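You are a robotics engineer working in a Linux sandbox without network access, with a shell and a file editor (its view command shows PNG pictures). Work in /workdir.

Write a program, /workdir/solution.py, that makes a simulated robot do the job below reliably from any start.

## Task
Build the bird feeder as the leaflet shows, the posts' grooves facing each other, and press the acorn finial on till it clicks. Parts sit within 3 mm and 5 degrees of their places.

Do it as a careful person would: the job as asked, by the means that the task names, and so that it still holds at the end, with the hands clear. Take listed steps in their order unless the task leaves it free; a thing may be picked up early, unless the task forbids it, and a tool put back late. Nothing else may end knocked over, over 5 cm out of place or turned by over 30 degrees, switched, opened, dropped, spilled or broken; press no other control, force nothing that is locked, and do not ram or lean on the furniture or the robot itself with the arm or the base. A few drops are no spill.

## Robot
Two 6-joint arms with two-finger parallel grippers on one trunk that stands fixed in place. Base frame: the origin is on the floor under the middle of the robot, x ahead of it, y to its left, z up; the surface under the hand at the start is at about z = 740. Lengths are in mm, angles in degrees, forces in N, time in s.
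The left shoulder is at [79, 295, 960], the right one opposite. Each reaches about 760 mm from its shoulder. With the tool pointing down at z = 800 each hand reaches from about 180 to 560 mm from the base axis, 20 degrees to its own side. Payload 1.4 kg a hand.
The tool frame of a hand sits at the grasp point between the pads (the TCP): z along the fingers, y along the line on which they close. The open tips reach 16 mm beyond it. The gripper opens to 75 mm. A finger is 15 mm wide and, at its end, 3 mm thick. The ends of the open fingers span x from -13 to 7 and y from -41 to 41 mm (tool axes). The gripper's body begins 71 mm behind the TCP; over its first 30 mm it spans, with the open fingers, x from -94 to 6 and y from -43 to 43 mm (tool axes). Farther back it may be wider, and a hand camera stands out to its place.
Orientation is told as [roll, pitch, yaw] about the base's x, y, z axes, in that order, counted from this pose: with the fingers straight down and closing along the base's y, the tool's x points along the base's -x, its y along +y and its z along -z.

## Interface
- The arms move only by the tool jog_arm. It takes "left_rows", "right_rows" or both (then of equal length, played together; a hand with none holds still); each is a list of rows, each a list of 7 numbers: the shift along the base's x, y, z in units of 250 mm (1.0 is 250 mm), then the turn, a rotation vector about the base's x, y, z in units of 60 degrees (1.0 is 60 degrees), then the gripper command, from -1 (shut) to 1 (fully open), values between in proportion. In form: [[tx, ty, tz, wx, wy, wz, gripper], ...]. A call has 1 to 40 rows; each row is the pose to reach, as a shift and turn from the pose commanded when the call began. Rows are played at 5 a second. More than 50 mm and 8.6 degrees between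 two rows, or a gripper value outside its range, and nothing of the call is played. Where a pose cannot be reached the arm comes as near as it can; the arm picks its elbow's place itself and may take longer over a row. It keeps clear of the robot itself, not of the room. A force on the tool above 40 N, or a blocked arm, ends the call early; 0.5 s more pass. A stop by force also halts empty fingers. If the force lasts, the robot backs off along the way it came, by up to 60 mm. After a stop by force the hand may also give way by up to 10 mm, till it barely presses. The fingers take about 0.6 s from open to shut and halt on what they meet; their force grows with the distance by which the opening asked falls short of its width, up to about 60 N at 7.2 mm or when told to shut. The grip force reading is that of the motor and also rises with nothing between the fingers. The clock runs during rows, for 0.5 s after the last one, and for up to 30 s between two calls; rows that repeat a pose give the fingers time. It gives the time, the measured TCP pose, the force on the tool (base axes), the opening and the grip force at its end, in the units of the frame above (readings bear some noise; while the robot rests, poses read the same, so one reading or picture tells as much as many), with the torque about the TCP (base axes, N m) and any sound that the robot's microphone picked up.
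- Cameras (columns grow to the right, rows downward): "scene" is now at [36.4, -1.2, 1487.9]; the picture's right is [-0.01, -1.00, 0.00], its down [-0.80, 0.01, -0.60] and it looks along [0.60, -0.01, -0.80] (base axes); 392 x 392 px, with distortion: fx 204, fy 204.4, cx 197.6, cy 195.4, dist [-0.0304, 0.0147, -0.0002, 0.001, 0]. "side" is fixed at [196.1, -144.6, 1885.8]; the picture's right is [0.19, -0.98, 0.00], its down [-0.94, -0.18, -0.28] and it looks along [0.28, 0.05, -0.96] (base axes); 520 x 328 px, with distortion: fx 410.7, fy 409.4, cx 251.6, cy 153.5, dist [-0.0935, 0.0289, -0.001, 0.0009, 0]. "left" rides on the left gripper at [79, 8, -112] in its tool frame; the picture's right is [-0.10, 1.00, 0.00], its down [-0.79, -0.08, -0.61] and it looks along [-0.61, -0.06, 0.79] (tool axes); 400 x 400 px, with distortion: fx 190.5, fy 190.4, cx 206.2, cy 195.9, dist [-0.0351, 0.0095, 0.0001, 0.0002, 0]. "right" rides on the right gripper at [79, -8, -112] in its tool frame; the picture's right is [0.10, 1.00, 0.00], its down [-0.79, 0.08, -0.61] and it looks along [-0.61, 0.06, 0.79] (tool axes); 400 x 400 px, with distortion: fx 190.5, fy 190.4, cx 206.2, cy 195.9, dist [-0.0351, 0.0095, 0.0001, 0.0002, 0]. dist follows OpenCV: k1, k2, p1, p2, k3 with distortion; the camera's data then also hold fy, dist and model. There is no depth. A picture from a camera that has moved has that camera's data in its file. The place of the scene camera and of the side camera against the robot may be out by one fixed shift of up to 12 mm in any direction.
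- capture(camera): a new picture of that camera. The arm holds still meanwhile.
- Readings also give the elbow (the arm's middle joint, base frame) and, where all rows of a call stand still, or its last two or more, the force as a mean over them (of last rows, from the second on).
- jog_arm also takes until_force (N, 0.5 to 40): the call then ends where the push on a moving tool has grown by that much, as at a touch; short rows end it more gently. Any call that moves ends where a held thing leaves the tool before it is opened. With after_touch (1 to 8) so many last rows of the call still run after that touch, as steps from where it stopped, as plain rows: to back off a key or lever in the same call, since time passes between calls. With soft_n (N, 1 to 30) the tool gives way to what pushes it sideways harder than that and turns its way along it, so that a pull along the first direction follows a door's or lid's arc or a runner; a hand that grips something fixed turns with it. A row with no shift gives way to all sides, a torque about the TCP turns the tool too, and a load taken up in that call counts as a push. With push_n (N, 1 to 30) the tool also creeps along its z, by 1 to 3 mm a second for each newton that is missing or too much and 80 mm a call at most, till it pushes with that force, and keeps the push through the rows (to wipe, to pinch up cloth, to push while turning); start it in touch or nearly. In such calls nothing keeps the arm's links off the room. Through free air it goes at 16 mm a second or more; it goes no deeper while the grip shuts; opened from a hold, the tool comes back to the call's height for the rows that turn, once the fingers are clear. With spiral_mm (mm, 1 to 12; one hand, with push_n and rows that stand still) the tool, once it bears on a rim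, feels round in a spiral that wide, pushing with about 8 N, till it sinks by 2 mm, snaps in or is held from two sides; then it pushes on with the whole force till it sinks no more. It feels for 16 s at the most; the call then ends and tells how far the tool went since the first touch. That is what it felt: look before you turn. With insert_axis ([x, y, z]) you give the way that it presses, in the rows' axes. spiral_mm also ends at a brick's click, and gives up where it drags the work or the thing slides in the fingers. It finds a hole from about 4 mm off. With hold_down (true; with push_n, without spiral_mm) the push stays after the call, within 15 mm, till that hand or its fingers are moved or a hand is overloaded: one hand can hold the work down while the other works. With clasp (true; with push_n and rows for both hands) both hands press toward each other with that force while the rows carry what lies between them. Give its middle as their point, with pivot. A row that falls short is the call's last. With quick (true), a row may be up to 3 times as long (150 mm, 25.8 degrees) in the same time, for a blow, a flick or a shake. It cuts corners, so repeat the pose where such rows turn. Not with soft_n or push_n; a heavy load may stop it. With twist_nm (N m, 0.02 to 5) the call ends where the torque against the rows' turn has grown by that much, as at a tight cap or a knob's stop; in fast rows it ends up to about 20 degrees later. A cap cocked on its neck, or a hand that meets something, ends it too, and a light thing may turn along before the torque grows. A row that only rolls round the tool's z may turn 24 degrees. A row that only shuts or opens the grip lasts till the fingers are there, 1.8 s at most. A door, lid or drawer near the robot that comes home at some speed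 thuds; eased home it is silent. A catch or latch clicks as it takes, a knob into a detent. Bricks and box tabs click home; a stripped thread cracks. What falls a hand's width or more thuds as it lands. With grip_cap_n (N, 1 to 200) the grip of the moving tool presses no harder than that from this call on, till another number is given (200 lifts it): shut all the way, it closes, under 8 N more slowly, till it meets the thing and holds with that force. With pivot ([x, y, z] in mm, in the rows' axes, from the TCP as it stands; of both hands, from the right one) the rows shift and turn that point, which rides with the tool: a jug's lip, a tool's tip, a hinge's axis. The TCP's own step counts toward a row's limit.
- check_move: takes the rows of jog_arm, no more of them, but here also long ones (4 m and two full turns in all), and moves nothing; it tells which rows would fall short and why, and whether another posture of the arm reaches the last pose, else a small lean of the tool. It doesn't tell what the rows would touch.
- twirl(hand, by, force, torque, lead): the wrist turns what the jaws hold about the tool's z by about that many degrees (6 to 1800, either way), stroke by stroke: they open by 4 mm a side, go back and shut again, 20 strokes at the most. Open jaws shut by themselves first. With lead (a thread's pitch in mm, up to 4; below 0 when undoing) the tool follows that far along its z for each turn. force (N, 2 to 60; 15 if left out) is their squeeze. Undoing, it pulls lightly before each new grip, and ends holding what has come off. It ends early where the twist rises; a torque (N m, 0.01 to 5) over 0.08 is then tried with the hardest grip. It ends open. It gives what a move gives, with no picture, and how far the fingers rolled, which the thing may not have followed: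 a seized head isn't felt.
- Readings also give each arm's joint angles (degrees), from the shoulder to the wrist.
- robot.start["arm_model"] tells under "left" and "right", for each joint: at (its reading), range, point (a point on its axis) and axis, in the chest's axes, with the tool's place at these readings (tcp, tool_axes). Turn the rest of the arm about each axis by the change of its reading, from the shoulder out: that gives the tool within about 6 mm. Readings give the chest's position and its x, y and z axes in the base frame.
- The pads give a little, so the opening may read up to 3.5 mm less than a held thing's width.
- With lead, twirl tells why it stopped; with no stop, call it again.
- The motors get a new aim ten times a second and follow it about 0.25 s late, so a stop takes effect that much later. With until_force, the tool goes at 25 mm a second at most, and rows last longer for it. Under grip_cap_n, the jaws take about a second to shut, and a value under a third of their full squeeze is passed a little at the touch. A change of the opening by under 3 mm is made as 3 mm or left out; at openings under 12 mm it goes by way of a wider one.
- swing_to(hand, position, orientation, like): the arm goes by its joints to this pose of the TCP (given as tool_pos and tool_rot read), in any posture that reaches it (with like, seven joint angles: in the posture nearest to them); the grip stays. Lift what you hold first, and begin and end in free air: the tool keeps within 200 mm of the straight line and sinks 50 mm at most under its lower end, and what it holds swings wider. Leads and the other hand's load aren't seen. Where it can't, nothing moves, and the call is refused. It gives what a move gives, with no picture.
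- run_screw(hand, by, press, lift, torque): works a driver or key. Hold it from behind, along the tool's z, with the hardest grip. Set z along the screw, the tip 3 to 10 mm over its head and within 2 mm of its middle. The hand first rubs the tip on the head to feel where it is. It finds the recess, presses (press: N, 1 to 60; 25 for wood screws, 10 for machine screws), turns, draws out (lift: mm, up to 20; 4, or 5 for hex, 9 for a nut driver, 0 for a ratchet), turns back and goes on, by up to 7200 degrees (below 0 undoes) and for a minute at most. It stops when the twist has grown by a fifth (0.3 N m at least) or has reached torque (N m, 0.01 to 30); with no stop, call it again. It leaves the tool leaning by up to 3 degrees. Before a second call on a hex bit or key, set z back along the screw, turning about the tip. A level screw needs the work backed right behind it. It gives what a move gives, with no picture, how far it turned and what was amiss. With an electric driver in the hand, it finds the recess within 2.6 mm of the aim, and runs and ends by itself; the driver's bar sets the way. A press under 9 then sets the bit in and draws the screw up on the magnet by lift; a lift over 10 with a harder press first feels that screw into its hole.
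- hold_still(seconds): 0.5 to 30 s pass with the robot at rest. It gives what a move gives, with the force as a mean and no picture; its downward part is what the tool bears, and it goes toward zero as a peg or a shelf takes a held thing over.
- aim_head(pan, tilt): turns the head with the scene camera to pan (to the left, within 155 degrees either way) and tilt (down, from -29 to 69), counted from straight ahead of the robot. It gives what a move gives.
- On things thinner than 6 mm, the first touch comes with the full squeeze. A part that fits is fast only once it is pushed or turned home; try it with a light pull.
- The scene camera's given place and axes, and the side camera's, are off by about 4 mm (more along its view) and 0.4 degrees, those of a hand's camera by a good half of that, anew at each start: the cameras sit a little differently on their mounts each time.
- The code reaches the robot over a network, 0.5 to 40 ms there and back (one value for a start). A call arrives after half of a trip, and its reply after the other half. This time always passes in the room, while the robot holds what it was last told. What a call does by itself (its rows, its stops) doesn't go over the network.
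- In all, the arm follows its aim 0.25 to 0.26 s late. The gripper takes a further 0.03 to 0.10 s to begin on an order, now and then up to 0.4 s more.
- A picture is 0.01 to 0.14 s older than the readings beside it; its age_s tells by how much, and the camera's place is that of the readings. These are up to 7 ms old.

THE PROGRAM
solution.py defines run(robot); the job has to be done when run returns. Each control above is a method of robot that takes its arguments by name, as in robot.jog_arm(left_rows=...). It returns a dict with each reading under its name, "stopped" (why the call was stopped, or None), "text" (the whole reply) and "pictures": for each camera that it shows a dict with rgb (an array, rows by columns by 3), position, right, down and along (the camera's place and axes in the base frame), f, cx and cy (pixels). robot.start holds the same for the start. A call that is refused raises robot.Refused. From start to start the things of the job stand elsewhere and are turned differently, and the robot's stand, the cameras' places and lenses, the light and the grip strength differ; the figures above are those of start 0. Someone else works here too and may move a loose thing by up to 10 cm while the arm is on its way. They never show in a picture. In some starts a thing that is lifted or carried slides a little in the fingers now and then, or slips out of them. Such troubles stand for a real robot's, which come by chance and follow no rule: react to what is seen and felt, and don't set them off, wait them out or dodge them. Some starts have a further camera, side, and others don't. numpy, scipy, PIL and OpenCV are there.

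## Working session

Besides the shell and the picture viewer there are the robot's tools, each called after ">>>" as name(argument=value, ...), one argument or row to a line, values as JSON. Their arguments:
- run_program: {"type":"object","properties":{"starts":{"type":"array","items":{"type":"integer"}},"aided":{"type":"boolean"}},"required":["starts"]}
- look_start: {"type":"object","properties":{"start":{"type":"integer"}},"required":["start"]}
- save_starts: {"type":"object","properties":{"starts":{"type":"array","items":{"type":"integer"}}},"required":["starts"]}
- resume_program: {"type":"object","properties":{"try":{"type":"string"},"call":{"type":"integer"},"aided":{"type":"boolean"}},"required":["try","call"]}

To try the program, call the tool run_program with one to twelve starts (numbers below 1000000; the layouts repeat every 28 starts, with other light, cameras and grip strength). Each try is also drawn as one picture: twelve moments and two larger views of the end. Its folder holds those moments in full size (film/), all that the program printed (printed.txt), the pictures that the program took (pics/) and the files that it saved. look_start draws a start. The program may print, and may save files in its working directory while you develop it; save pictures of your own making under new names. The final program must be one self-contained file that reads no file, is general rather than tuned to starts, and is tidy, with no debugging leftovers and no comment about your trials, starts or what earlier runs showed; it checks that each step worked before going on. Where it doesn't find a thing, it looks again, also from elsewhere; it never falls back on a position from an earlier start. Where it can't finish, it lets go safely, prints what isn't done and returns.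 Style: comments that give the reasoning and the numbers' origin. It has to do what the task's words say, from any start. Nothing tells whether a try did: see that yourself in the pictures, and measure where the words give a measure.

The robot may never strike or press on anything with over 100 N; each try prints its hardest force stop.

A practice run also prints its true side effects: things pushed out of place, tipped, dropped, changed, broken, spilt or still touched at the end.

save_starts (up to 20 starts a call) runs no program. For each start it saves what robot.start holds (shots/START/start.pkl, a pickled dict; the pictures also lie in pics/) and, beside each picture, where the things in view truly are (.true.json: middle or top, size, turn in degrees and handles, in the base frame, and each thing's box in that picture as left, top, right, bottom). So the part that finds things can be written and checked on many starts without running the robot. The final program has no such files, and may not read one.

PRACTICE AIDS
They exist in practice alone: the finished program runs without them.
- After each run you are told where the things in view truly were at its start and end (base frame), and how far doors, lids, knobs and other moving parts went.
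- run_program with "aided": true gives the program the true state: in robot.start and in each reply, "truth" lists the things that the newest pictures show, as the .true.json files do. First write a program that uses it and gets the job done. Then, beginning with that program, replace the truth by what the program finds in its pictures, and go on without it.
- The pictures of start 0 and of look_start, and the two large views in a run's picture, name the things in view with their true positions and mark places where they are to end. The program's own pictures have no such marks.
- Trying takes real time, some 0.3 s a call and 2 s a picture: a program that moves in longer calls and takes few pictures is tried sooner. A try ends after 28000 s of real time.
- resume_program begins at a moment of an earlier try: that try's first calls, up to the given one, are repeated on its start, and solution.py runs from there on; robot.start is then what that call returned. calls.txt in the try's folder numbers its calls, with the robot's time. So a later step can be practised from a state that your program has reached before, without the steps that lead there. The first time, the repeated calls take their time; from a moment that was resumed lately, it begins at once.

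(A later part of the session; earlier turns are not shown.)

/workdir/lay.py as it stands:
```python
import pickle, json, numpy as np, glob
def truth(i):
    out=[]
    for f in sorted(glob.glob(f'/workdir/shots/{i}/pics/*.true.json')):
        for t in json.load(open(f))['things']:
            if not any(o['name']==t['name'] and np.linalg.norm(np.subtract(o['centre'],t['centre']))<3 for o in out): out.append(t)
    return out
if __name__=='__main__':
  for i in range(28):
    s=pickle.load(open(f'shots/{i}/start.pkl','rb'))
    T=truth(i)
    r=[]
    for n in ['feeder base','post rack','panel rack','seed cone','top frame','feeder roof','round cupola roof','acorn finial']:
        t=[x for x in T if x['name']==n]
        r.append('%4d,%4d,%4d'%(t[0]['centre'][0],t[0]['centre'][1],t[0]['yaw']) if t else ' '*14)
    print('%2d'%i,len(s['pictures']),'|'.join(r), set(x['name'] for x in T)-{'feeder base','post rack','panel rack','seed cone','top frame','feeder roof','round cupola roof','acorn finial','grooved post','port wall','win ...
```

```bash
cd /workdir; cat > explib.py <<'E'
import numpy as np, pickle, time
from scipy.spatial.transform import Rotation as Rot
np.set_printoptions(precision=2,suppress=True,linewidth=170)
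R0=np.diag([-1.,1,-1])
def rpy2R(r): return Rot.from_euler('xyz',r,degrees=True).as_matrix()@R0
def R2rpy(R): return Rot.from_matrix(R@R0.T).as_euler('xyz',degrees=True)
def Rx(a): c,s=np.cos(np.radians(a)),np.sin(np.radians(a)); return np.array([[1,0,0],[0,c,-s],[0,s,c]])
def Ry(a): c,s=np.cos(np.radians(a)),np.sin(np.radians(a)); return np.array([[c,0,s],[0,1,0],[-s,0,c]])
def Rz(a): c,s=np.cos(np.radians(a)),np.sin(np.radians(a)); return np.array([[c,-s,0],[s,c,0],[0,0,1]])
SIDE={'left':1,'right':-1}
LO=np.array([-140,-88,2,-88,-88,-118]); HI=np.array([140,118,175,88,88,118])
def joints(res,h):
    q=res[h+'_joint angles']; s=SIDE[h]
    return np.array([-s*q[0],q[1],q[3],q[4],s*(q[5]-90),s*q[6]])
def fk(h,a):
    R=Rz(a[0]); p=np.array([60,300*SIDE[h],960.])+R@[20,0,0]
    R=R@Ry(a[1]); p=p+R@[0,0,264]
    R=R@Ry(a[2]-90); p=p+R@[245,0,60]
    R=R@Ry(a[3]-90); p=p+R@[0,0,-74]
    R=R@Rx(a[4])@Rz(a[5])@R0
    return p+R@[44,0,166.3],R
def ik(h,p,R):
    w=np.asarray(p)-R@[44,0,166.3]-[60,300*SIDE[h],960.]
    a1=np.degrees(np.arctan2(w[1],w[0]))
    M=Rz(-a1)@R@R0
    a5=np.degrees(np.arcsin(-M[1,2])); pit=np.degrees(np.arctan2(M[0,2],M[2,2])); a6=np.degrees(np.arctan2(M[1,0],M[1,1]))
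    e=np.array([np.hypot(w[0],w[1])-20,0,w[2]])+Ry(pit)@[0,0,74]
    d=np.hypot(e[0],e[2]); l1,l2=264,np.hypot(245,60)
    c=(d*d-l1*l1-l2*l2)/(2*l1*l2)
    if abs(c)>1: return None
    b=np.arccos(c)
    a2=np.degrees(np.arctan2(e[0],e[2])-np.arctan2(l2*np.sin(b),l1+l2*np.cos(b)))
    a3=np.degrees(b+np.arctan2(60,245))
    a=np.array([a1,a2,a3,pit+180-a2-a3,a5,a6])
    return a if np.all(a>=LO) and np.all(a<=HI) else None
class Bot:
    def __init__(s,robot):
        s.r=robot; s.last=robot.start; s.log=[]
        s.cmd={h:(np.array(s.last[h+'_tool_pos'],float),rpy2R(s.last[h+'_tool_rot'])) for h in('left','right')}
        s.g={'left':1.,'right':1.}
    def rec(s,tag,res):
        if 't' in res: s.last=res
        s.log.append((tag,{h:(s.cmd[h][0].copy(),s.cmd[h][1].copy()) for h in s.cmd},{**s.last,**res,'pictures':res.get('pictures',{})}))
    def play(s,h,poses,g=None,**kw):
        if g is not None: s.g[h]=g
        while poses:
            p0,Ra=s.cmd[h]; part,poses=poses[:40],poses[40:]
            rows=[list((p-p0)/250)+list(Rot.from_matrix(R@Ra.T).as_rotvec(degrees=True)/60)+[s.g[h]] for p,R in part]
            res=s.r.jog_arm(**{h+'_rows':rows},**kw)
            s.cmd[h]=part[-1]
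            if res['stopped'] or 'out of reach' in res['text']:
                print('   !',res['stopped'],[x for x in res['text'].split('\n') if 'reach' in x])
                s.cmd[h]=(np.array(res[h+'_tool_pos'],float),rpy2R(res[h+'_tool_rot']))
            s.rec('move '+h,res)
        return res
    def move(s,h,p,R,g=None,step=30,astep=6,hold=1,**kw):
        p0,Ra=s.cmd[h]; p=np.array(p,float)
        w=Rot.from_matrix(R@Ra.T).as_rotvec(degrees=True)
        n=max(1,int(np.ceil(max(np.linalg.norm(p-p0)/step,np.linalg.norm(w)/astep))))
        return s.play(h,[(p0+(p-p0)*k/n,Rot.from_rotvec(w*k/n,degrees=True).as_matrix()@Ra) for k in list(range(1,n+1))+[n]*hold],g,**kw)
    def movej(s,h,a,g=None,hold=1,step=30,astep=6,**kw):
        a0=ik(h,*s.cmd[h])
        if a0 is None: a0=joints(s.last,h)
        for n in range(1,200):
            P=[fk(h,a0+(a-a0)*k/n) for k in range(n+1)]
            if all(np.linalg.norm(x[0]-y[0])<step and Rot.from_matrix(x[1]@y[1].T).magnitude()<np.radians(astep) for x,y in zip(P,P[1:])): break
        return s.play(h,P[1:]+[P[-1]]*hold,g,**kw)
    def cap(s,c,tag=''):
        res=s.r.capture(camera=c); s.rec('cap '+c+' '+tag,res); return res
    def save(s): pickle.dump(s.log,open('log.pkl','wb'))
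    def view(s,h,target,yaw,pitch,off,tag,safe=930,roll=0):
        R=rpy2R([roll,pitch,yaw]); p=np.array(target)-R@off
        a=ik(h,p,R); up=ik(h,[p[0],p[1],max(p[2],safe)],R)
        if a is None or up is None: print('unreachable',tag,yaw,pitch); return
        pc,Rc=s.cmd[h]
        if pc[2]<safe: s.move(h,[pc[0],pc[1],safe],Rc,hold=0)
        s.movej(h,up,hold=0); s.move(h,p,R); s.cap(h,tag)
E
cat > prog.py <<'E'
def run(robot):
    b=Bot(robot)
    try:
        b.movej('left',ik('left',[300,420,980],rpy2R([0,0,0])))
        H='right'
        for yaw,pit in [(0,0),(60,-20),(-60,0),(0,25)]: b.view(H,[286,-404,752],yaw,pit,[20,0,50],'frame')
        for yaw,pit in [(0,0),(60,-30),(0,-50),(-40,-20)]: b.view(H,[499,-405,834],yaw,pit,[25,0,30],'roof')
        for yaw,pit in [(0,0),(60,-35),(-40,-10)]: b.view(H,[538,-215,776],yaw,pit,[15,0,30],'cone',safe=880)
        for yaw,pit in [(0,-30),(-39,0),(50,-30),(51,0),(110,0),(-100,0)]: b.view(H,[471,-205,764],yaw,pit,[10,0,35],'acorn',safe=880)
        for yaw,pit in [(0,0),(60,-30),(0,25)]: b.view(H,[258,-255,758],yaw,pit,[10,0,30],'cupola',safe=880)
        for yaw,pit in [(18,0),(60,-30),(108,0),(0,20)]: b.view(H,[453,-42,776],yaw,pit,[30,0,80],'base',safe=880)
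        b.view(H,[453,-42,776],40,-35,[15,0,30],'base',safe=880)
        b.move(H,[300,-420,950],rpy2R([0,0,0]))
        H='left'
        for yaw,pit in [(-20,0),(-20,-40),(-65,-20),(25,-20),(-110,0),(70,0)]: b.view(H,[455,181,877],yaw,pit,[15,0,35],'post',safe=940)
        for yaw,pit in [(6,0),(-40,-20),(-84,-20),(50,-20),(96,0)]: b.view(H,[292,282,846],yaw,pit,[25,0,35],'panel',safe=940)
    finally:
        b.save()
E
cat explib.py prog.py > solution.py; python3 -c "
from explib import *
L=pickle.load(open('runs/004_start0/log.pkl','rb'))
for tag,c,r in L[::4]:
    if tag.startswith('move'):
        h=tag[5:]; a=joints(r,h); p,R=fk(h,a)
        print(h,p-r[h+'_tool_pos'],R2rpy(R)-r[h+'_tool_rot'],ik(h,p,R)-a)
"
```

```text
left [ 0.06 -0.04  0.27] [ 0.01 -0.02  0.01] [ 0. -0. -0.  0.  0. -0.]
left [-0.54 -0.37 -0.46] [ 0.02  0.05 -0.12] [ 0. -0.  0. -0. -0. -0.]
left [ 0.4  -0.05  0.23] [ 0.02 -0.09  0.07] [ 0.  0.  0. -0.  0. -0.]
left [-0.05 -0.37 -0.24] [-0.07  0.04  0.04] [ 0. -0.  0. -0.  0.  0.]Traceback (most recent call last):
  File "<string>", line 7, in <module>
    print(h,p-r[h+'_tool_pos'],R2rpy(R)-r[h+'_tool_rot'],ik(h,p,R)-a)
                                                         ~~~~~~~~~^~
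TypeError: unsupported operand type(s) for -: 'NoneType' and 'float'
```

>>> run_program(
  starts=[26],
  aided=true,
)

```text
start 26: the program ran to its end; ended at 178 s after 120 calls; force stops 0; side effects: none; picture: runs/005_start26/film.png
truly, at the start (base frame, mm): feeder base middle [453.0, -42.0, 758.0], turned -162.0 degrees; seed cone middle [538.0, -215.0, 758.0], turned -102.0 degrees; grooved post middle [496.0, 293.0, 813.0], turned -110.0 degrees; grooved post middle [476.0, 237.0, 813.0], turned -110.0 degrees; grooved post middle [455.0, 180.0, 813.0], turned -110.0 degrees; grooved post middle [434.0, 124.0, 813.0], turned -110.0 degrees; port wall middle [289.0, 311.0, 797.0], turned 6.0 degrees; window pane middle [302.0, 192.0, 797.0], turned 6.0 degrees; port wall middle [295.0, 252.0, 797.0], turned 6.0 degrees; window pane middle [308.0, 132.0, 797.0], turned 6.0 degrees; top frame middle [286.0, -404.0, 746.0], turned -173.0 degrees; feeder roof middle [499.0, -405.0, 787.0], turned 125.0 degrees; round cupola roof middle [258.0, -255.0, 749.0], turned 160.0 degrees; acorn finial middle [471.0, -205.0, 752.0], turned -39.0 degrees; panel rack middle [298.0, 222.0, 754.0], turned -84.0 degrees; post rack middle [465.0, 209.0, 753.0], turned -110.0 degrees
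truly, at the end (base frame, mm): feeder base middle [396.0, -70.0, 758.0], turned -164.0 degrees; seed cone middle [538.0, -215.0, 758.0], turned -102.0 degrees; grooved post middle [496.0, 293.0, 813.0], turned -110.0 degrees; grooved post middle [476.0, 237.0, 813.0], turned -110.0 degrees; grooved post middle [455.0, 180.0, 813.0], turned -110.0 degrees; grooved post middle [434.0, 124.0, 813.0], turned -110.0 degrees; port wall middle [289.0, 311.0, 797.0], turned 6.0 degrees; window pane middle [302.0, 192.0, 797.0], turned 6.0 degrees; port wall middle [295.0, 252.0, 797.0], turned 6.0 degrees; window pane middle [308.0, 132.0, 797.0], turned 6.0 degrees; top frame middle [286.0, -404.0, 746.0], turned -173.0 degrees; feeder roof middle [499.0, -405.0, 787.0], turned 125.0 degrees; round cupola roof middle [258.0, -255.0, 749.0], turned 160.0 degrees; acorn finial middle [471.0, -205.0, 752.0], turned -39.0 degrees; panel rack middle [298.0, 222.0, 754.0], turned -84.0 degrees; post rack middle [465.0, 209.0, 753.0], turned -110.0 degrees
unreachable frame 0 25
unreachable roof 0 0
unreachable cone 0 0
unreachable base 18 0
unreachable base 0 20
unreachable post -20 0
```

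```bash
cd /workdir; cat > sheet.py <<'E'
import pickle,cv2,numpy as np,sys
def sheet(ims,cols,path='v/a.png'):
    h=max(i.shape[0] for i in ims); w=max(i.shape[1] for i in ims)
    ims=[cv2.copyMakeBorder(i,0,h-i.shape[0],0,w-i.shape[1],cv2.BORDER_CONSTANT) for i in ims]
    while len(ims)%cols: ims.append(np.zeros_like(ims[0]))
    cv2.imwrite(path,np.vstack([np.hstack(ims[r:r+cols]) for r in range(0,len(ims),cols)]))
def crop(rgb,box,s,label=None,flip=True):
    x0,y0,x1,y1=box
    im=rgb[y0:y1,x0:x1,::-1]
    if flip: im=im[::-1,::-1]
    im=cv2.resize(np.ascontiguousarray(im),None,fx=s,fy=s,interpolation=cv2.INTER_CUBIC)
    if label is not None: cv2.putText(im,str(label),(3,18),0,0.6,(0,255,255),2)
    return im
E
python3 -c "
from sheet import *
L=pickle.load(open('runs/005_start26/log.pkl','rb'))
for i,(tag,c,r) in enumerate(L):
    if tag.startswith('cap'): print(i,tag,r['t'],[t['centre'][:2] for t in r['truth'] if t['name']=='feeder base'],end=' | ')
ims=[crop(list(r['pictures'].values())[0]['rgb'],(100,40,320,260),1.8,i) for i,(tag,c,r) in enumerate(L) if tag.startswith('cap') and tag.split()[-1] in('frame','roof','cone','cupola')]
sheet(ims,4)
"
```

```text
3 cap right frame 5.4 [[453.0, -42.0]] | 7 cap right frame 11.5 [[453.0, -42.0]] | 11 cap right frame 19.6 [[453.0, -42.0]] | 15 cap right roof 27.1 [[453.0, -42.0]] | 19 cap right roof 32.1 [[453.0, -42.0]] | 23 cap right roof 36.8 [[453.0, -42.0]] | 27 cap right cone 43.1 [[453.0, -42.0]] | 31 cap right cone 50.0 [[453.0, -42.0]] | 35 cap right acorn 54.7 [[453.0, -42.0]] | 39 cap right acorn 59.7 [[453.0, -42.0]] | 43 cap right acorn 66.1 [[453.0, -42.0]] | 47 cap right acorn 70.6 [[453.0, -42.0]] | 51 cap right acorn 75.8 [[396.0, -70.0]] | 55 cap right acorn 86.1 [[396.0, -70.0]] | 59 cap right cupola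 92.8 [[396.0, -70.0]] | 63 cap right cupola 98.7 [[396.0, -70.0]] | 67 cap right cupola 105.3 [[396.0, -70.0]] | 71 cap right base 111.0 [[396.0, -70.0]] | 75 cap right base 115.2 [[396.0, -70.0]] | 79 cap right base 120.5 [[396.0, -70.0]] | 83 cap left post 128.0 [[396.0, -70.0]] | 87 cap left post 132.1 [[396.0, -70.0]] | 91 cap left post 137.6 [[396.0, -70.0]] | 95 cap left post 144.4 [[396.0, -70.0]] | 99 cap left post 152.9 [[396.0, -70.0]] | 103 cap left panel 157.6 [[396.0, -70.0]] | 107 cap left panel 162.1 [[396.0, -70.0]] | 111 cap left panel 166.4 [[396.0, -70.0]] | 115 cap left panel 173.8 [[396.0, -70.0]] | 119 cap left panel 178.3 [[396.0, -70.0]] | 
```

View /workdir/v/a.png

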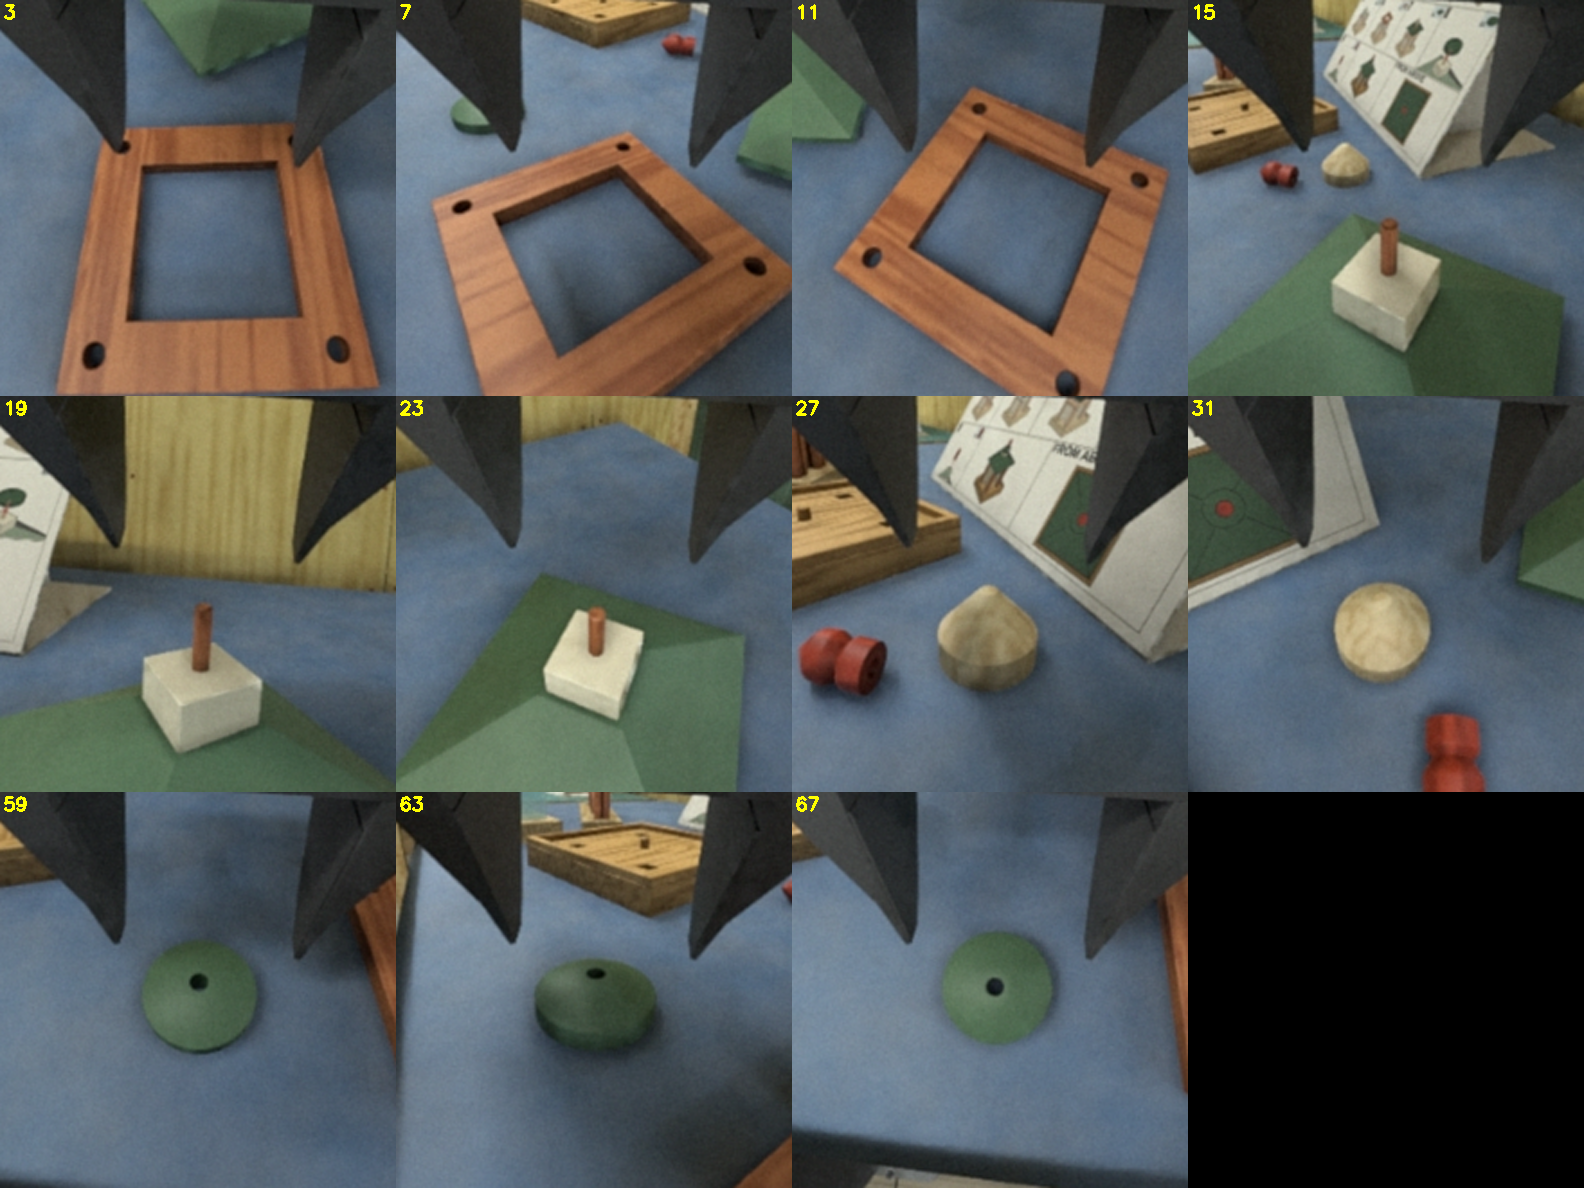

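```bash
cd /workdir; python3 -c "
from sheet import *
L=pickle.load(open('runs/005_start26/log.pkl','rb'))
P=lambda i:list(L[i][2]['pictures'].values())[0]['rgb']
sheet([crop(P(i),(160,90,260,190),2.6,i) for i in (35,39,43,47,51,55)],6,'v/a1.png')
sheet([crop(P(i),(60,10,360,260),1.73,i) for i in (71,75,79)],3,'v/a2.png')
sheet([crop(P(i),(110,20,310,240),2.6,i) for i in (83,87,91)],3,'v/a3.png')
sheet([cv2.imread('v/a1.png')],1,'v/a1.png')
ims=[cv2.imread(f'v/a{k}.png') for k in (1,2,3)]
w=min(i.shape[1] for i in ims)
cv2.imwrite('v/a.png',np.vstack([i[:,:w] for i in ims]))
sheet([crop(P(i),(80,10,340,260),2,i) for i in (99,103,107,111,115,119)],3,'v/b.png')
"
```

```text
(no output)
```

View /workdir/v/a.png

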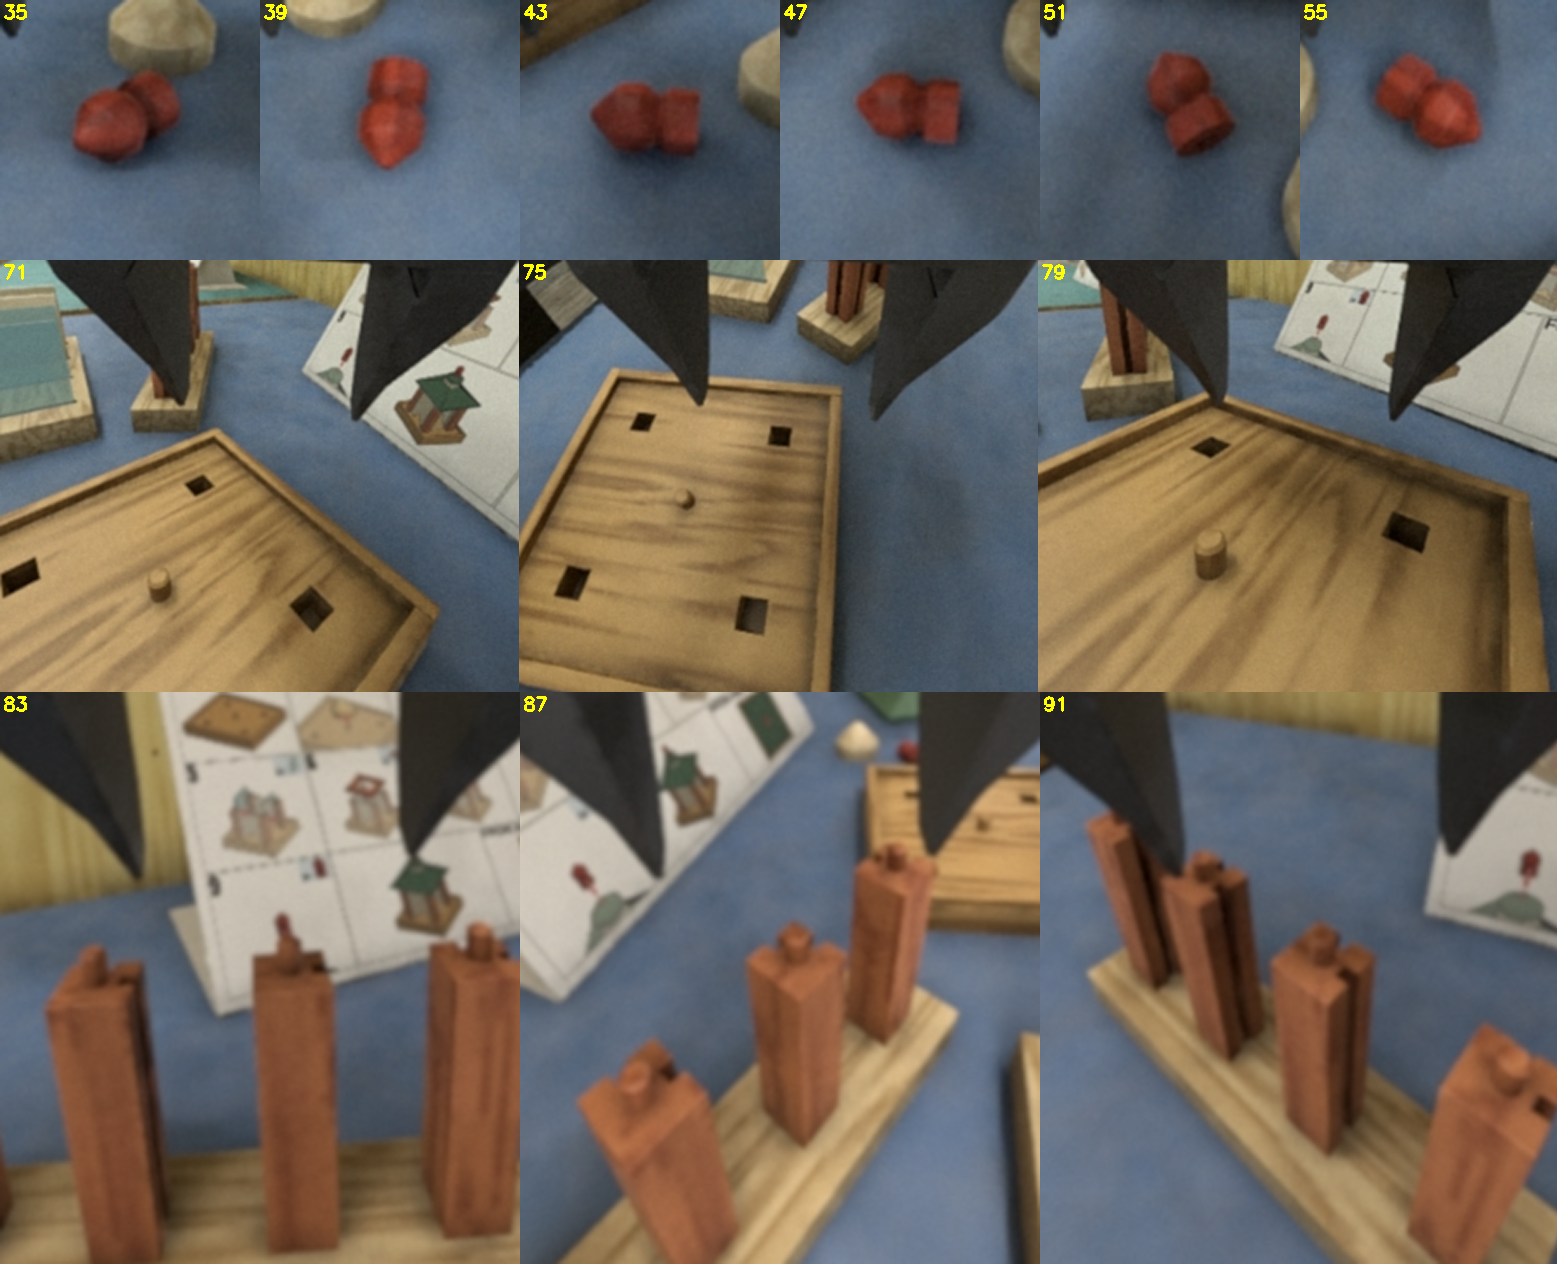

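View /workdir/v/b.png

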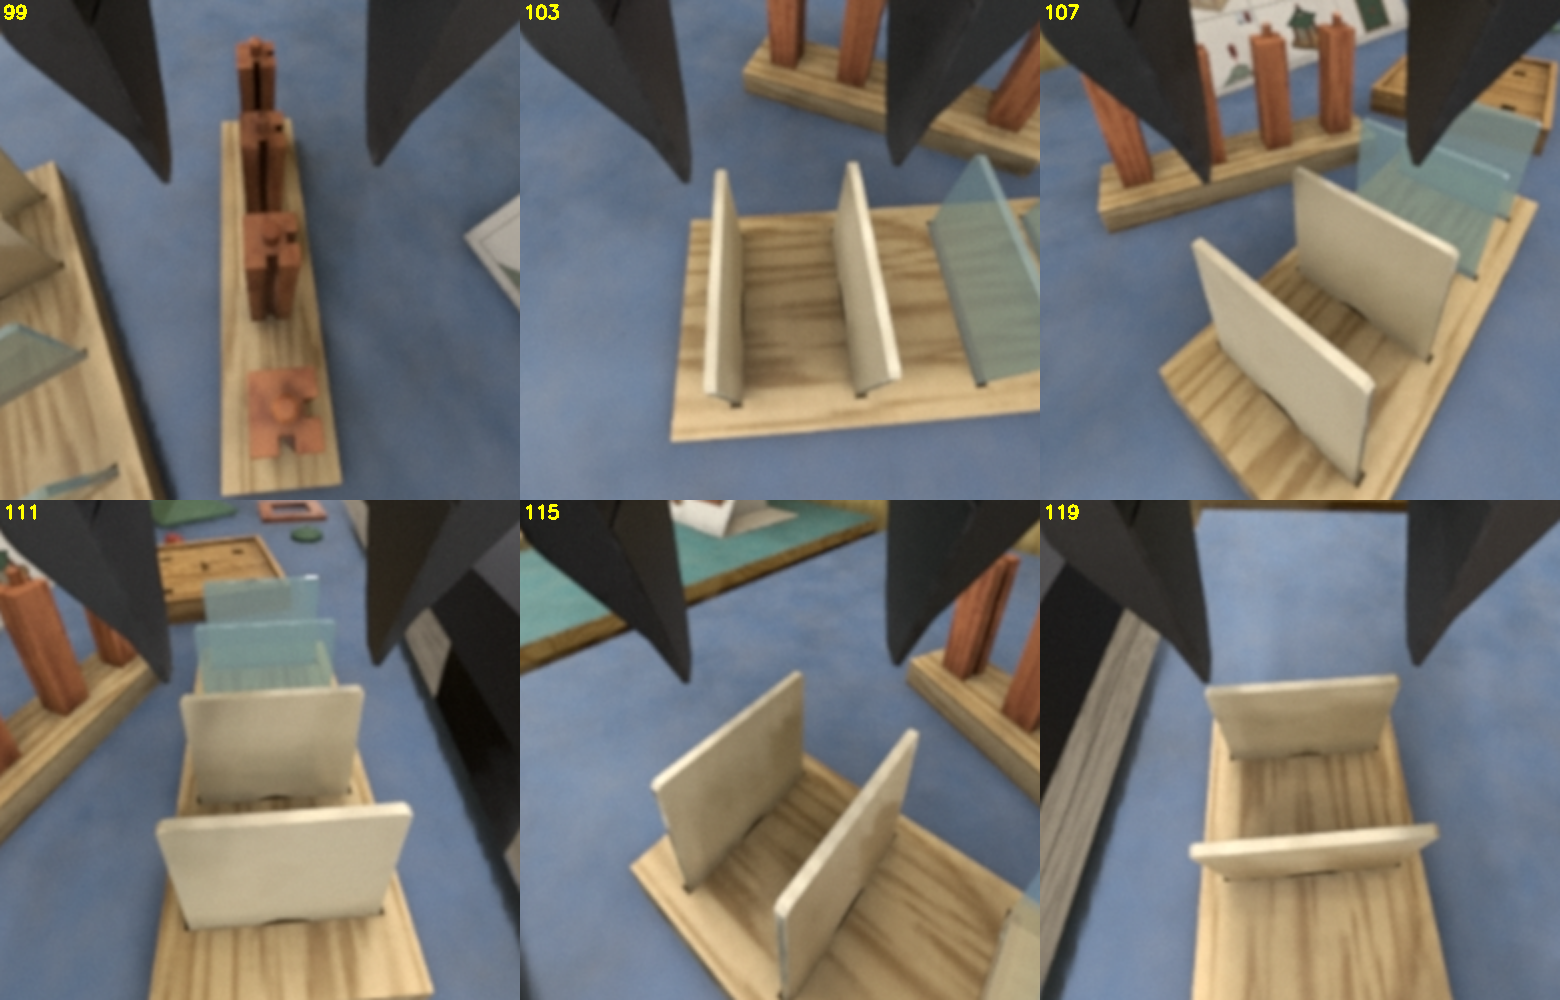

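```bash
cd /workdir; python3 -c "
from explib import *
L=pickle.load(open('runs/005_start26/log.pkl','rb'))
prev={}
for i,(tag,c,r) in enumerate(L):
    if tag.startswith('move'):
        h=tag[5:]; a=joints(r,h); ac=ik(h,*c[h])
        if ac is None: continue
        if h in prev and (i<30 or 82<i<100): print(i,h[0],'cmd',ac.round(0),'d',(ac-prev[h]).round(1),'err',a-ac,'F',r[h+'_ft_force'])
        prev[h]=ac
"
```

```text
2 r cmd [-20.  21. 123.  36.  -0.  20.] d [  0.   12.4  16.5 -28.9   0.    0. ] err [ 0.13 -0.84 -0.15  0.09 -0.3  -0.03] F [-0.1, -0.5, -0.3]
4 r cmd [-20.   9. 106.  65.  -0.  20.] d [  0.  -12.4 -16.5  28.9   0.    0. ] err [ 0.23  0.38  0.61 -0.19 -0.3  -0.23] F [-0.1, 0.5, 0.0]
5 r cmd [-28.  -5. 119.  65.  20.  88.] d [ -8.2 -13.4  12.8  -0.2  20.   68. ] err [ 0.3   0.31 -0.11 -0.03 -0.49 -0.46] F [0.8, 0.0, 1.3]
6 r cmd [-28.   9. 137.  33.  20.  88.] d [ -0.   13.3  18.1 -31.4   0.    0. ] err [ 0.1  -0.59  0.03 -0.17 -0.49 -0.16] F [0.0, 0.6, 1.6]
8 r cmd [-28.  -5. 119.  65.  20.  88.] d [  0.  -13.3 -18.1  31.4   0.    0. ] err [-0.    0.41  0.59 -0.13 -0.49 -0.16] F [0.0, 0.2, -0.3]
9 r cmd [-32.   8. 108.  65.  -0. -28.] d [  -3.8   12.4  -11.6   -0.   -20.  -116. ] err [ 0.21 -0.4   0.53 -0.23  0.1   0.09] F [-1.1, 0.9, 0.0]
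10 r cmd [-32.  21. 124.  35.  -0. -28.] d [  0.   12.6  16.5 -29.1   0.    0. ] err [ 0.11 -0.5  -0.4   0.21  0.2   0.09] F [0.1, -0.2, 0.4]
12 r cmd [-32.   8. 108.  65.  -0. -28.] d [  0.  -12.6 -16.5  29.1   0.    0. ] err [ 0.21  0.3   0.73 -0.33  0.2  -0.11] F [-0.4, 1.1, -0.1]
13 r cmd [-18.  38.  66.  70.  29.  76.] d [ 13.5  29.7 -41.5   5.1  29.3 104.8] err [-0.27 -0.7   0.72 -0.2  -0.31 -0.27] F [-2.2, 0.6, -1.0]
14 r cmd [-18.  39.  77.  57.  29.  76.] d [  0.    1.5  10.6 -12.2  -0.   -0. ] err [-0.27 -0.65 -0.29  0.25 -0.31 -0.27] F [-1.2, 0.3, -0.3]
16 r cmd [-18.  38.  66.  70.  29.  76.] d [  0.   -1.5 -10.6  12.2   0.    0. ] err [-0.17  0.5   0.82 -0.5  -0.31 -0.27] F [0.0, -0.2, -0.8]
17 r cmd [-18.   9. 118.   4.  13.  11.] d [  0.7 -28.3  52.  -65.6 -16.  -65. ] err [-0.2   0.64 -0.32  0.34  0.58  0.14] F [2.3, -1.0, 0.1]
18 r cmd [-18.  16. 125.  -9.  13.  11.] d [ -0.    6.6   6.8 -13.4   0.    0. ] err [-0.2  -0.59 -0.33  0.27  0.48  0.14] F [-0.5, -0.4, 0.3]
20 r cmd [-18.   9. 118.   4.  13.  11.] d [ 0.  -6.6 -6.8 13.4  0.   0. ] err [-0.3   0.44  0.68 -0.56  0.48  0.14] F [0.1, 0.4, -0.9]
21 r cmd [-13.  36.  69.  58.  -9. -25.] d [  4.2  26.5 -49.5  53.7 -22.2 -36.7] err [-0.28 -0.74  0.49 -0.34  0.63  0.28] F [-2.4, 0.6, 0.0]
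22 r cmd [-13.  38.  79.  45.  -9. -25.] d [ -0.    1.8  10.7 -12.5   0.    0. ] err [-0.38 -0.6  -0.42  0.24  0.63  0.38] F [-0.4, 0.1, 0.8]
24 r cmd [-13.  37.  78.  47.  -9. -25.] d [ 0.  -0.5 -1.4  1.8  0.   0. ] err [-0.28 -0.24  0.76 -0.21  0.63  0.38] F [-1.7, 0.9, -0.5]
25 r cmd [ 4. 36. 82. 41. 28. 51.] d [17.1 -0.9  4.1 -6.4 37.3 76.1] err [-0.27  0.56 -0.03 -0.16 -0.38 -0.48] F [1.6, 0.2, -1.4]
26 r cmd [ 4. 42. 89. 27. 28. 51.] d [  0.    5.8   7.4 -13.2  -0.    0. ] err [-0.17 -0.73 -0.21  0.31 -0.38 -0.48] F [-0.3, -0.2, 1.2]
28 r cmd [ 4. 36. 82. 41. 28. 51.] d [ 0.  -5.8 -7.4 13.2  0.   0. ] err [-0.17  0.66  0.37 -0.26 -0.38 -0.48] F [-0.1, 0.2, -0.5]
29 r cmd [  8.  57.  42.  74.  -7. -48.] d [  4.2  20.8 -39.9  33.7 -35.9 -98.3] err [-0.28 -1.01  1.18 -1.03  0.41  0.24] F [-2.5, -0.8, -0.7]
84 l cmd [-16.   4. 116.  20.  -3.  -3.] d [ 0.  -2.  -4.2  6.2  0.   0. ] err [-0.06  0.69  0.73 -0.29  0.31  0.01] F [-1.1, 0.3, -0.9]
85 l cmd [-15.  26.  81.  60. -15. -48.] d [  0.6  21.7 -34.8  39.7 -12.5 -44.8] err [-0.05 -0.51  0.39 -0.32  0.31  0.19] F [-0.9, -0.1, 0.1]
86 l cmd [-15.  26.  86.  54. -15. -48.] d [-0.   0.6  4.8 -5.4  0.   0. ] err [-0.05 -0.71 -0.24  0.3   0.31  0.29] F [-0.2, 0.0, -0.6]
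88 l cmd [-15.  26.  81.  60. -15. -48.] d [ 0.  -0.6 -4.8  5.4  0.   0. ] err [-0.15 -0.21  0.49 -0.32  0.31  0.29] F [-0.9, -0.3, -0.4]
89 l cmd [-18.  25.  82.  58.  13.  41.] d [-2.7 -0.7  1.2 -2.1 28.6 89.2] err [ 0.24  0.42  0.02 -0.14 -0.5  -0.36] F [1.8, -0.2, 0.2]
90 l cmd [-18.  26.  87.  52.  13.  41.] d [ 0.   0.6  4.8 -5.4  0.  -0. ] err [ 0.14 -0.12 -0.17 -0.12 -0.5  -0.36] F [0.7, 0.0, 0.8]
92 l cmd [-18.  25.  82.  58.  13.  41.] d [ 0.  -0.6 -4.8  5.4  0.   0. ] err [ 0.14  0.42  1.22 -0.74 -0.5  -0.36] F [1.1, -0.4, -1.4]
93 l cmd [-25.  32.  72.  76.  -0. -85.] d [  -6.9    7.3  -10.3   18.   -13.5 -126.3] err [ 0.26 -0.83  0.84 -0.71  0.1   0.24] F [0.1, 0.1, 0.2]
94 l cmd [-25.  33.  78.  69.  -0. -85.] d [ 0.   0.4  5.7 -6.1  0.  -0. ] err [ 0.26 -0.68  0.07 -0.09  0.1   0.24] F [0.1, 0.7, 0.1]
96 l cmd [-25.  32.  72.  76.  -0. -85.] d [ 0.  -0.4 -5.7  6.1  0.   0. ] err [ 0.26 -0.33  0.64 -0.41  0.1   0.14] F [-1.1, 0.0, -0.2]
97 l cmd [-9. 34. 69. 77.  0. 79.] d [ 16.3   1.7  -2.7   1.    0.  163.7] err [-0.3  -0.64  0.63 -0.29  0.2  -0.4 ] F [-1.2, 0.4, -0.2]
98 l cmd [-9. 34. 75. 70.  0. 79.] d [-0.   0.3  5.8 -6.2 -0.   0. ] err [-0.3  -0.78 -0.   -0.12  0.2  -0.4 ] F [-2.4, 0.4, 0.6]
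```

```bash
cd /workdir
cat > vis.py <<'E'
import numpy as np, cv2
from scipy.spatial import ConvexHull
from scipy.spatial.transform import Rotation as Rot
from explib import *
def T(p=(0,0,0),R=None):
    M=np.eye(4); M[:3,3]=p
    if R is not None: M[:3,:3]=R
    return M
def inv(M): return T(-M[:3,:3].T@M[:3,3],M[:3,:3].T)
def app(M,P): return np.asarray(P)@M[:3,:3].T+M[:3,3]
def ex(v): return T(v[:3],Rot.from_rotvec(v[3:],degrees=True).as_matrix())
def lg(M): return np.r_[M[:3,3],Rot.from_matrix(M[:3,:3]).as_rotvec(degrees=True)]
def sq(a,z,b=None,c=(0,0)):
    b=a if b is None else b
    return np.array([[c[0]+a*i,c[1]+b*j,z] for i,j in((1,1),(-1,1),(-1,-1),(1,-1))],float)
class Shape:
    def __init__(s): s.segs=[]; s.lathes=[]; s.hulls=[]; s.planes=[]
    def loop(s,P): s.segs+=[(P[i-1],P[i]) for i in range(len(P))]; return s
    def solid(s,P):
        s.hulls.append(np.array(P,float))
        if not FAST[0]: s.planes.append(np.unique(ConvexHull(P).equations.round(5),axis=0))
        return s
    def prism(s,A,B,solid=True):
        s.loop(A).loop(B); s.segs+=list(zip(A,B))
        return s.solid(np.r_[A,B]) if solid else s
    def lathe(s,prof,c=(0,0),sharp=()):
        s.lathes.append((np.array(prof,float),np.array([*c,0.]),sharp))
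        t=np.linspace(0,2*np.pi,20,endpoint=False)
        for a,b in zip(prof,prof[1:]):
            if abs(a[1]-b[1])>1e-6: s.solid([[c[0]+r*np.cos(u),c[1]+r*np.sin(u),z] for r,z in(a,b) for u in t])
        return s
    def ring(s,r,z,c=(0,0),n=20):
        t=np.linspace(0,2*np.pi,n,endpoint=False); r=r/np.cos(np.pi/n)
        return s.loop(np.c_[c[0]+r*np.cos(t),c[1]+r*np.sin(t),t*0+z])
    def edges(s,eye):
        """segments (N,2,3) and a flag whether each is a true edge from this eye"""
        E=[np.array(s.segs).reshape(-1,2,3)]; ok=[np.ones(len(s.segs),bool)]
        for prof,c,sharp in s.lathes:
            e=eye-c; rho=np.hypot(e[0],e[1]); ph=np.arctan2(e[1],e[0])
            d=np.diff(prof,axis=0); nr,nz=d[:,1],-d[:,0]
            for k in range(len(d)):
                co=(prof[k,0]-nz[k]*(e[2]-prof[k,1])/nr[k])/rho if abs(nr[k])>1e-6 else 2
                for sg in(1,-1):
                    u=ph+sg*np.arccos(np.clip(co,-1,1))
                    E.append(np.array([[[r*np.cos(u),r*np.sin(u),z] for r,z in prof[k:k+2]]])+c); ok.append([abs(co)<1])
            n=24; t=np.linspace(0,2*np.pi,n+1); tm=(t[1:]+t[:-1])/2
            face=nr[:,None]*(rho*np.cos(tm-ph)-prof[:-1,0,None])+(nz*(e[2]-prof[:-1,1]))[:,None]>0
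            for k in range(1,len(prof)-1):
                r=prof[k,0]/np.cos(np.pi/n); P=np.c_[r*np.cos(t),r*np.sin(t),t*0+prof[k,1]]+c
                E.append(np.stack([P[:-1],P[1:]],1)); ok.append((face[k-1]!=face[k])|(face[k]&(k in sharp)))
        return np.concatenate(E),np.concatenate(ok)
FAST=[False]
class Cam:
    def __init__(s,p):
        s.rgb=p['rgb']; s.T=T(p['position'],Rot.from_matrix(np.c_[p['right'],p['down'],p['along']]).as_matrix())
        s.f=np.array([p['f'],p.get('fy',p['f'])]); s.c=np.array([p['cx'],p['cy']]); s.d=np.array(p.get('dist',np.zeros(5)))
        s.im=s.rgb.astype(np.float32)
    def proj(s,Pc):
        xy=Pc[...,:2]/np.maximum(Pc[...,2:],1); x,y=xy[...,0],xy[...,1]; r=np.minimum(x*x+y*y,3); k1,k2,p1,p2,k3=s.d
        g=1+r*(k1+r*(k2+r*k3))
        return np.stack([x*g+2*p1*x*y+p2*(r+2*x*x),y*g+p1*(r+2*y*y)+2*p2*x*y],-1)*s.f+s.c
def hidden(P,eye,shape,eps=.35):
    out=np.zeros(len(P),bool)
    for pl in shape.planes:
        a=P@pl[:,:3].T+pl[:,3]+eps; b=pl[:,:3]@eye+pl[:,3]+eps
        with np.errstate(all='ignore'): t=a/(a-b)
        t0=np.where(a>0,np.where(b>0,2,t),0).max(1); t1=np.where((b>0)&(a<=0),t,1).min(1)
        out|=t0<t1
    return out
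def samples(cam,C,objs,gap=3.):
    """objs: list of (shape,pose,fit?) -> rows (obj, seg, u), uv, normal"""
    out=[]; Ci=inv(C); h,w=cam.im.shape[:2]
    for i,(sh,M,use) in enumerate(objs):
        if not use: continue
        E,ok=sh.edges(app(inv(M),C[:3,3])); Ec=app(Ci@M,E); uv=cam.proj(Ec)
        ln=np.linalg.norm(uv[:,1]-uv[:,0],axis=1); ok=ok&(Ec[:,:,2].min(1)>10)&(ln>.3)
        n=np.clip(np.round(ln/gap),1,150).astype(int)*ok
        seg=np.repeat(np.arange(len(E)),n); u=(np.arange(len(seg))-np.repeat(np.cumsum(n)-n,n)+.5)/n[seg]
        P=E[seg,0]+(E[seg,1]-E[seg,0])*u[:,None]; q=cam.proj(app(Ci@M,P))
        tg=cam.proj(app(Ci@M,P+(E[seg,1]-E[seg,0])*.01))-q; tg/=np.linalg.norm(tg,axis=1)[:,None]+1e-12
        keep=(q[:,0]>3)&(q[:,0]<w-4)&(q[:,1]>3)&(q[:,1]<h-4)
        W=app(M,P)
        for s2,M2,_ in objs:
            k=np.flatnonzero(keep)
            if len(k): keep[k]=~hidden(app(inv(M2),W[k]),app(inv(M2),C[:3,3]),s2)
        out.append(np.c_[np.full(len(seg),i),seg,u,q,-tg[:,1],tg[:,0],W,np.minimum(1,ln[seg]/n[seg]/gap)][keep])
    return np.concatenate(out)
def profiles(cam,S,reach):
    t=np.arange(-reach-1,reach+1.01,.25); q,n=S[:,3:5],S[:,5:7]; acc=0
    for a in(-1,0,1):
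        p=(q+a*np.c_[n[:,1],-n[:,0]])[:,None]+n[:,None]*t[None,:,None]
        acc=acc+cv2.remap(cam.im,p[...,0].astype('f4'),p[...,1].astype('f4'),cv2.INTER_CUBIC,borderMode=cv2.BORDER_REPLICATE)/3
    return t,acc
def measure(cam,S,reach):
    t,pr=profiles(cam,S,reach)
    g=np.linalg.norm(pr[:,8:]-pr[:,:-8],axis=2); t=t[4:-4]
    pk=np.zeros(g.shape,bool); pk[:,1:-1]=(g[:,1:-1]>g[:,:-2])&(g[:,1:-1]>=g[:,2:])
    sc=pk*np.minimum(g,60)*np.exp(-.5*(t/(reach*.6))**2)
    k=np.clip(sc.argmax(1),1,len(t)-2); i=np.arange(len(S))
    a,b,c=g[i,k-1],g[i,k],g[i,k+1]
    off=t[k]+.25*np.clip((a-c)/(2*(a-2*b+c)-1e-9),-1,1)
    return off,np.clip((b-8)/25,0,1)*pk[i,k]*S[:,10]
def draw(cam,S,s=3,off=None,w=None):
    im=cv2.resize(cam.rgb[:,:,::-1],None,fx=s,fy=s,interpolation=cv2.INTER_CUBIC)
    for k,r in enumerate(S):
        col=(0,255,0) if off is None or (abs(off[k])<.6 and w[k]>0) else (255,0,255)
        cv2.circle(im,tuple(((r[3:5]+.5)*s*16-8).astype(int)),16,col,-1,cv2.LINE_AA,4)
    return im
E
cat > models0.py <<'E'
from vis import *
D=dict(b_a=90,b_h=36,b_floor=28,b_in=84,s_at=51,s_a=6.5,peg_r=4,peg_z=40,
 p_a=12,p_z0=16,p_z1=118,pin_r=4,pin_z=127,g_w=2.5,g_d=5,
 f_a=63,f_in=39,f_h=12,f_hr=4.5,f_at=51,
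 r_a=80,r_z0=8,r_z1=12,r_z2=55,r_b=18,r_z3=72,r_pr=3.5,r_z4=94,
 c_r=24,c_z1=12,c_r2=3,c_z2=36, u_r=28,u_z1=6,u_r2=6,u_z2=18,u_hr=4,
 w_a=42.5,w_t=2,w_h=98, pr_a=120,pr_b=30,pr_h=26, wr_a=120,wr_b=55,wr_h=28,
 a_r0=11,a_z1=11,a_r2=8,a_z2=13,a_r3=11.5,a_z3=18,a_r4=12,a_z4=23,a_r5=9,a_z5=30,a_r6=1.5,a_z6=36)
def build(name,D):
    d=type('d',(),D); s=Shape(); four=[(1,1),(-1,1),(-1,-1),(1,-1)]
    if name=='feeder base':
        s.prism(sq(d.b_a,0),sq(d.b_a,d.b_h),False).prism(sq(d.b_in,d.b_floor),sq(d.b_in,d.b_h),False).solid(np.r_[sq(d.b_a,0),sq(d.b_a,d.b_floor)])
        m,t=(d.b_a+d.b_in)/2,(d.b_a-d.b_in)/2
        for k in(1,-1):
            s.solid(np.r_[sq(t,0,d.b_a,(k*m,0)),sq(t,d.b_h,d.b_a,(k*m,0))]).solid(np.r_[sq(d.b_a,0,t,(0,k*m)),sq(d.b_a,d.b_h,t,(0,k*m))])
        for i,j in four: s.loop(sq(d.s_a,d.b_floor,c=(i*d.s_at,j*d.s_at)))
        s.lathe([(0,d.b_floor),(d.peg_r,d.b_floor),(d.peg_r,d.peg_z),(0,d.peg_z)],sharp=(1,2))
    if name=='grooved post':
        a,w,e=d.p_a,d.g_w,d.p_a-d.g_d
        o=[(a,a),(w,a),(w,e),(-w,e),(-w,a),(-a,a),(-a,-a),(a,-a),(a,-w),(e,-w),(e,w),(a,w)]
        s.prism(np.array([(*p,d.p_z0) for p in o]),np.array([(*p,d.p_z1) for p in o]),False).solid(np.r_[sq(a,d.p_z0),sq(a,d.p_z1)])
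        s.lathe([(0,d.p_z1),(d.pin_r,d.p_z1),(d.pin_r,d.pin_z),(0,d.pin_z)],sharp=())
    if name=='top frame':
        s.prism(sq(d.f_a,0),sq(d.f_a,d.f_h),False).prism(sq(d.f_in,0),sq(d.f_in,d.f_h),False)
        m,t=(d.f_a+d.f_in)/2,(d.f_a-d.f_in)/2
        for k in(1,-1):
            s.solid(np.r_[sq(t,0,d.f_a,(k*m,0)),sq(t,d.f_h,d.f_a,(k*m,0))]).solid(np.r_[sq(d.f_a,0,t,(0,k*m)),sq(d.f_a,d.f_h,t,(0,k*m))])
        for i,j in four: s.ring(d.f_hr,d.f_h,(i*d.f_at,j*d.f_at),12)
    if name=='feeder roof':
        s.prism(sq(d.r_a,d.r_z0),sq(d.r_a,d.r_z1)).prism(sq(d.r_a,d.r_z1),sq(d.r_b,d.r_z2)).prism(sq(d.r_b,d.r_z2),sq(d.r_b,d.r_z3))
        s.lathe([(0,d.r_z3),(d.r_pr,d.r_z3),(d.r_pr,d.r_z4),(0,d.r_z4)],sharp=(1,))
    if name=='seed cone': s.lathe([(0,0),(d.c_r,0),(d.c_r,d.c_z1),(d.c_r2,d.c_z2),(0,d.c_z2)],sharp=(1,2))
    if name=='round cupola roof': s.lathe([(0,0),(d.u_r,0),(d.u_r,d.u_z1),(d.u_r2,d.u_z2),(0,d.u_z2)],sharp=(1,2)).ring(d.u_hr,d.u_z2,n=12)
    if name=='acorn finial': s.lathe([(0,0),(d.a_r0,0),(d.a_r0,d.a_z1),(d.a_r2,d.a_z2),(d.a_r3,d.a_z3),(d.a_r4,d.a_z4),(d.a_r5,d.a_z5),(d.a_r6,d.a_z6),(0,d.a_z6)],sharp=(1,))
    if name in('port wall','window pane'): s.prism(sq(d.w_a,0,d.w_t),sq(d.w_a,d.w_h,d.w_t))
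    if name=='post rack': s.prism(sq(d.pr_a,0,d.pr_b),sq(d.pr_a,d.pr_h,d.pr_b))
    if name=='panel rack': s.prism(sq(d.wr_a,0,d.wr_b),sq(d.wr_a,d.wr_h,d.wr_b))
    return s if s.hulls else None
def pose(t):
    c=t['centre']
    if t['name']=='acorn finial' and t['tilt']>45: return T(c,Rz(t['yaw'])@Ry(-t['tilt']))@T((0,0,-18))
    return T((c[0],c[1],t['foot_top_z'][0]),Rz(t['yaw']))
E
python3 -c "
from models0 import *
from sheet import *
L=pickle.load(open('runs/005_start26/log.pkl','rb'))
ims=[]
for i in (3,15,47,75,87,107):
    r=L[i][2]; cam=Cam(list(r['pictures'].values())[0])
    objs=[(build(t['name'],D),pose(t),True) for t in r['truth'] if build(t['name'],D)]
    S=samples(cam,cam.T,objs); ims.append(draw(cam,S,1.3)[:400][::-1,::-1])
sheet(ims,3)
"
```

```text
(no output)
```

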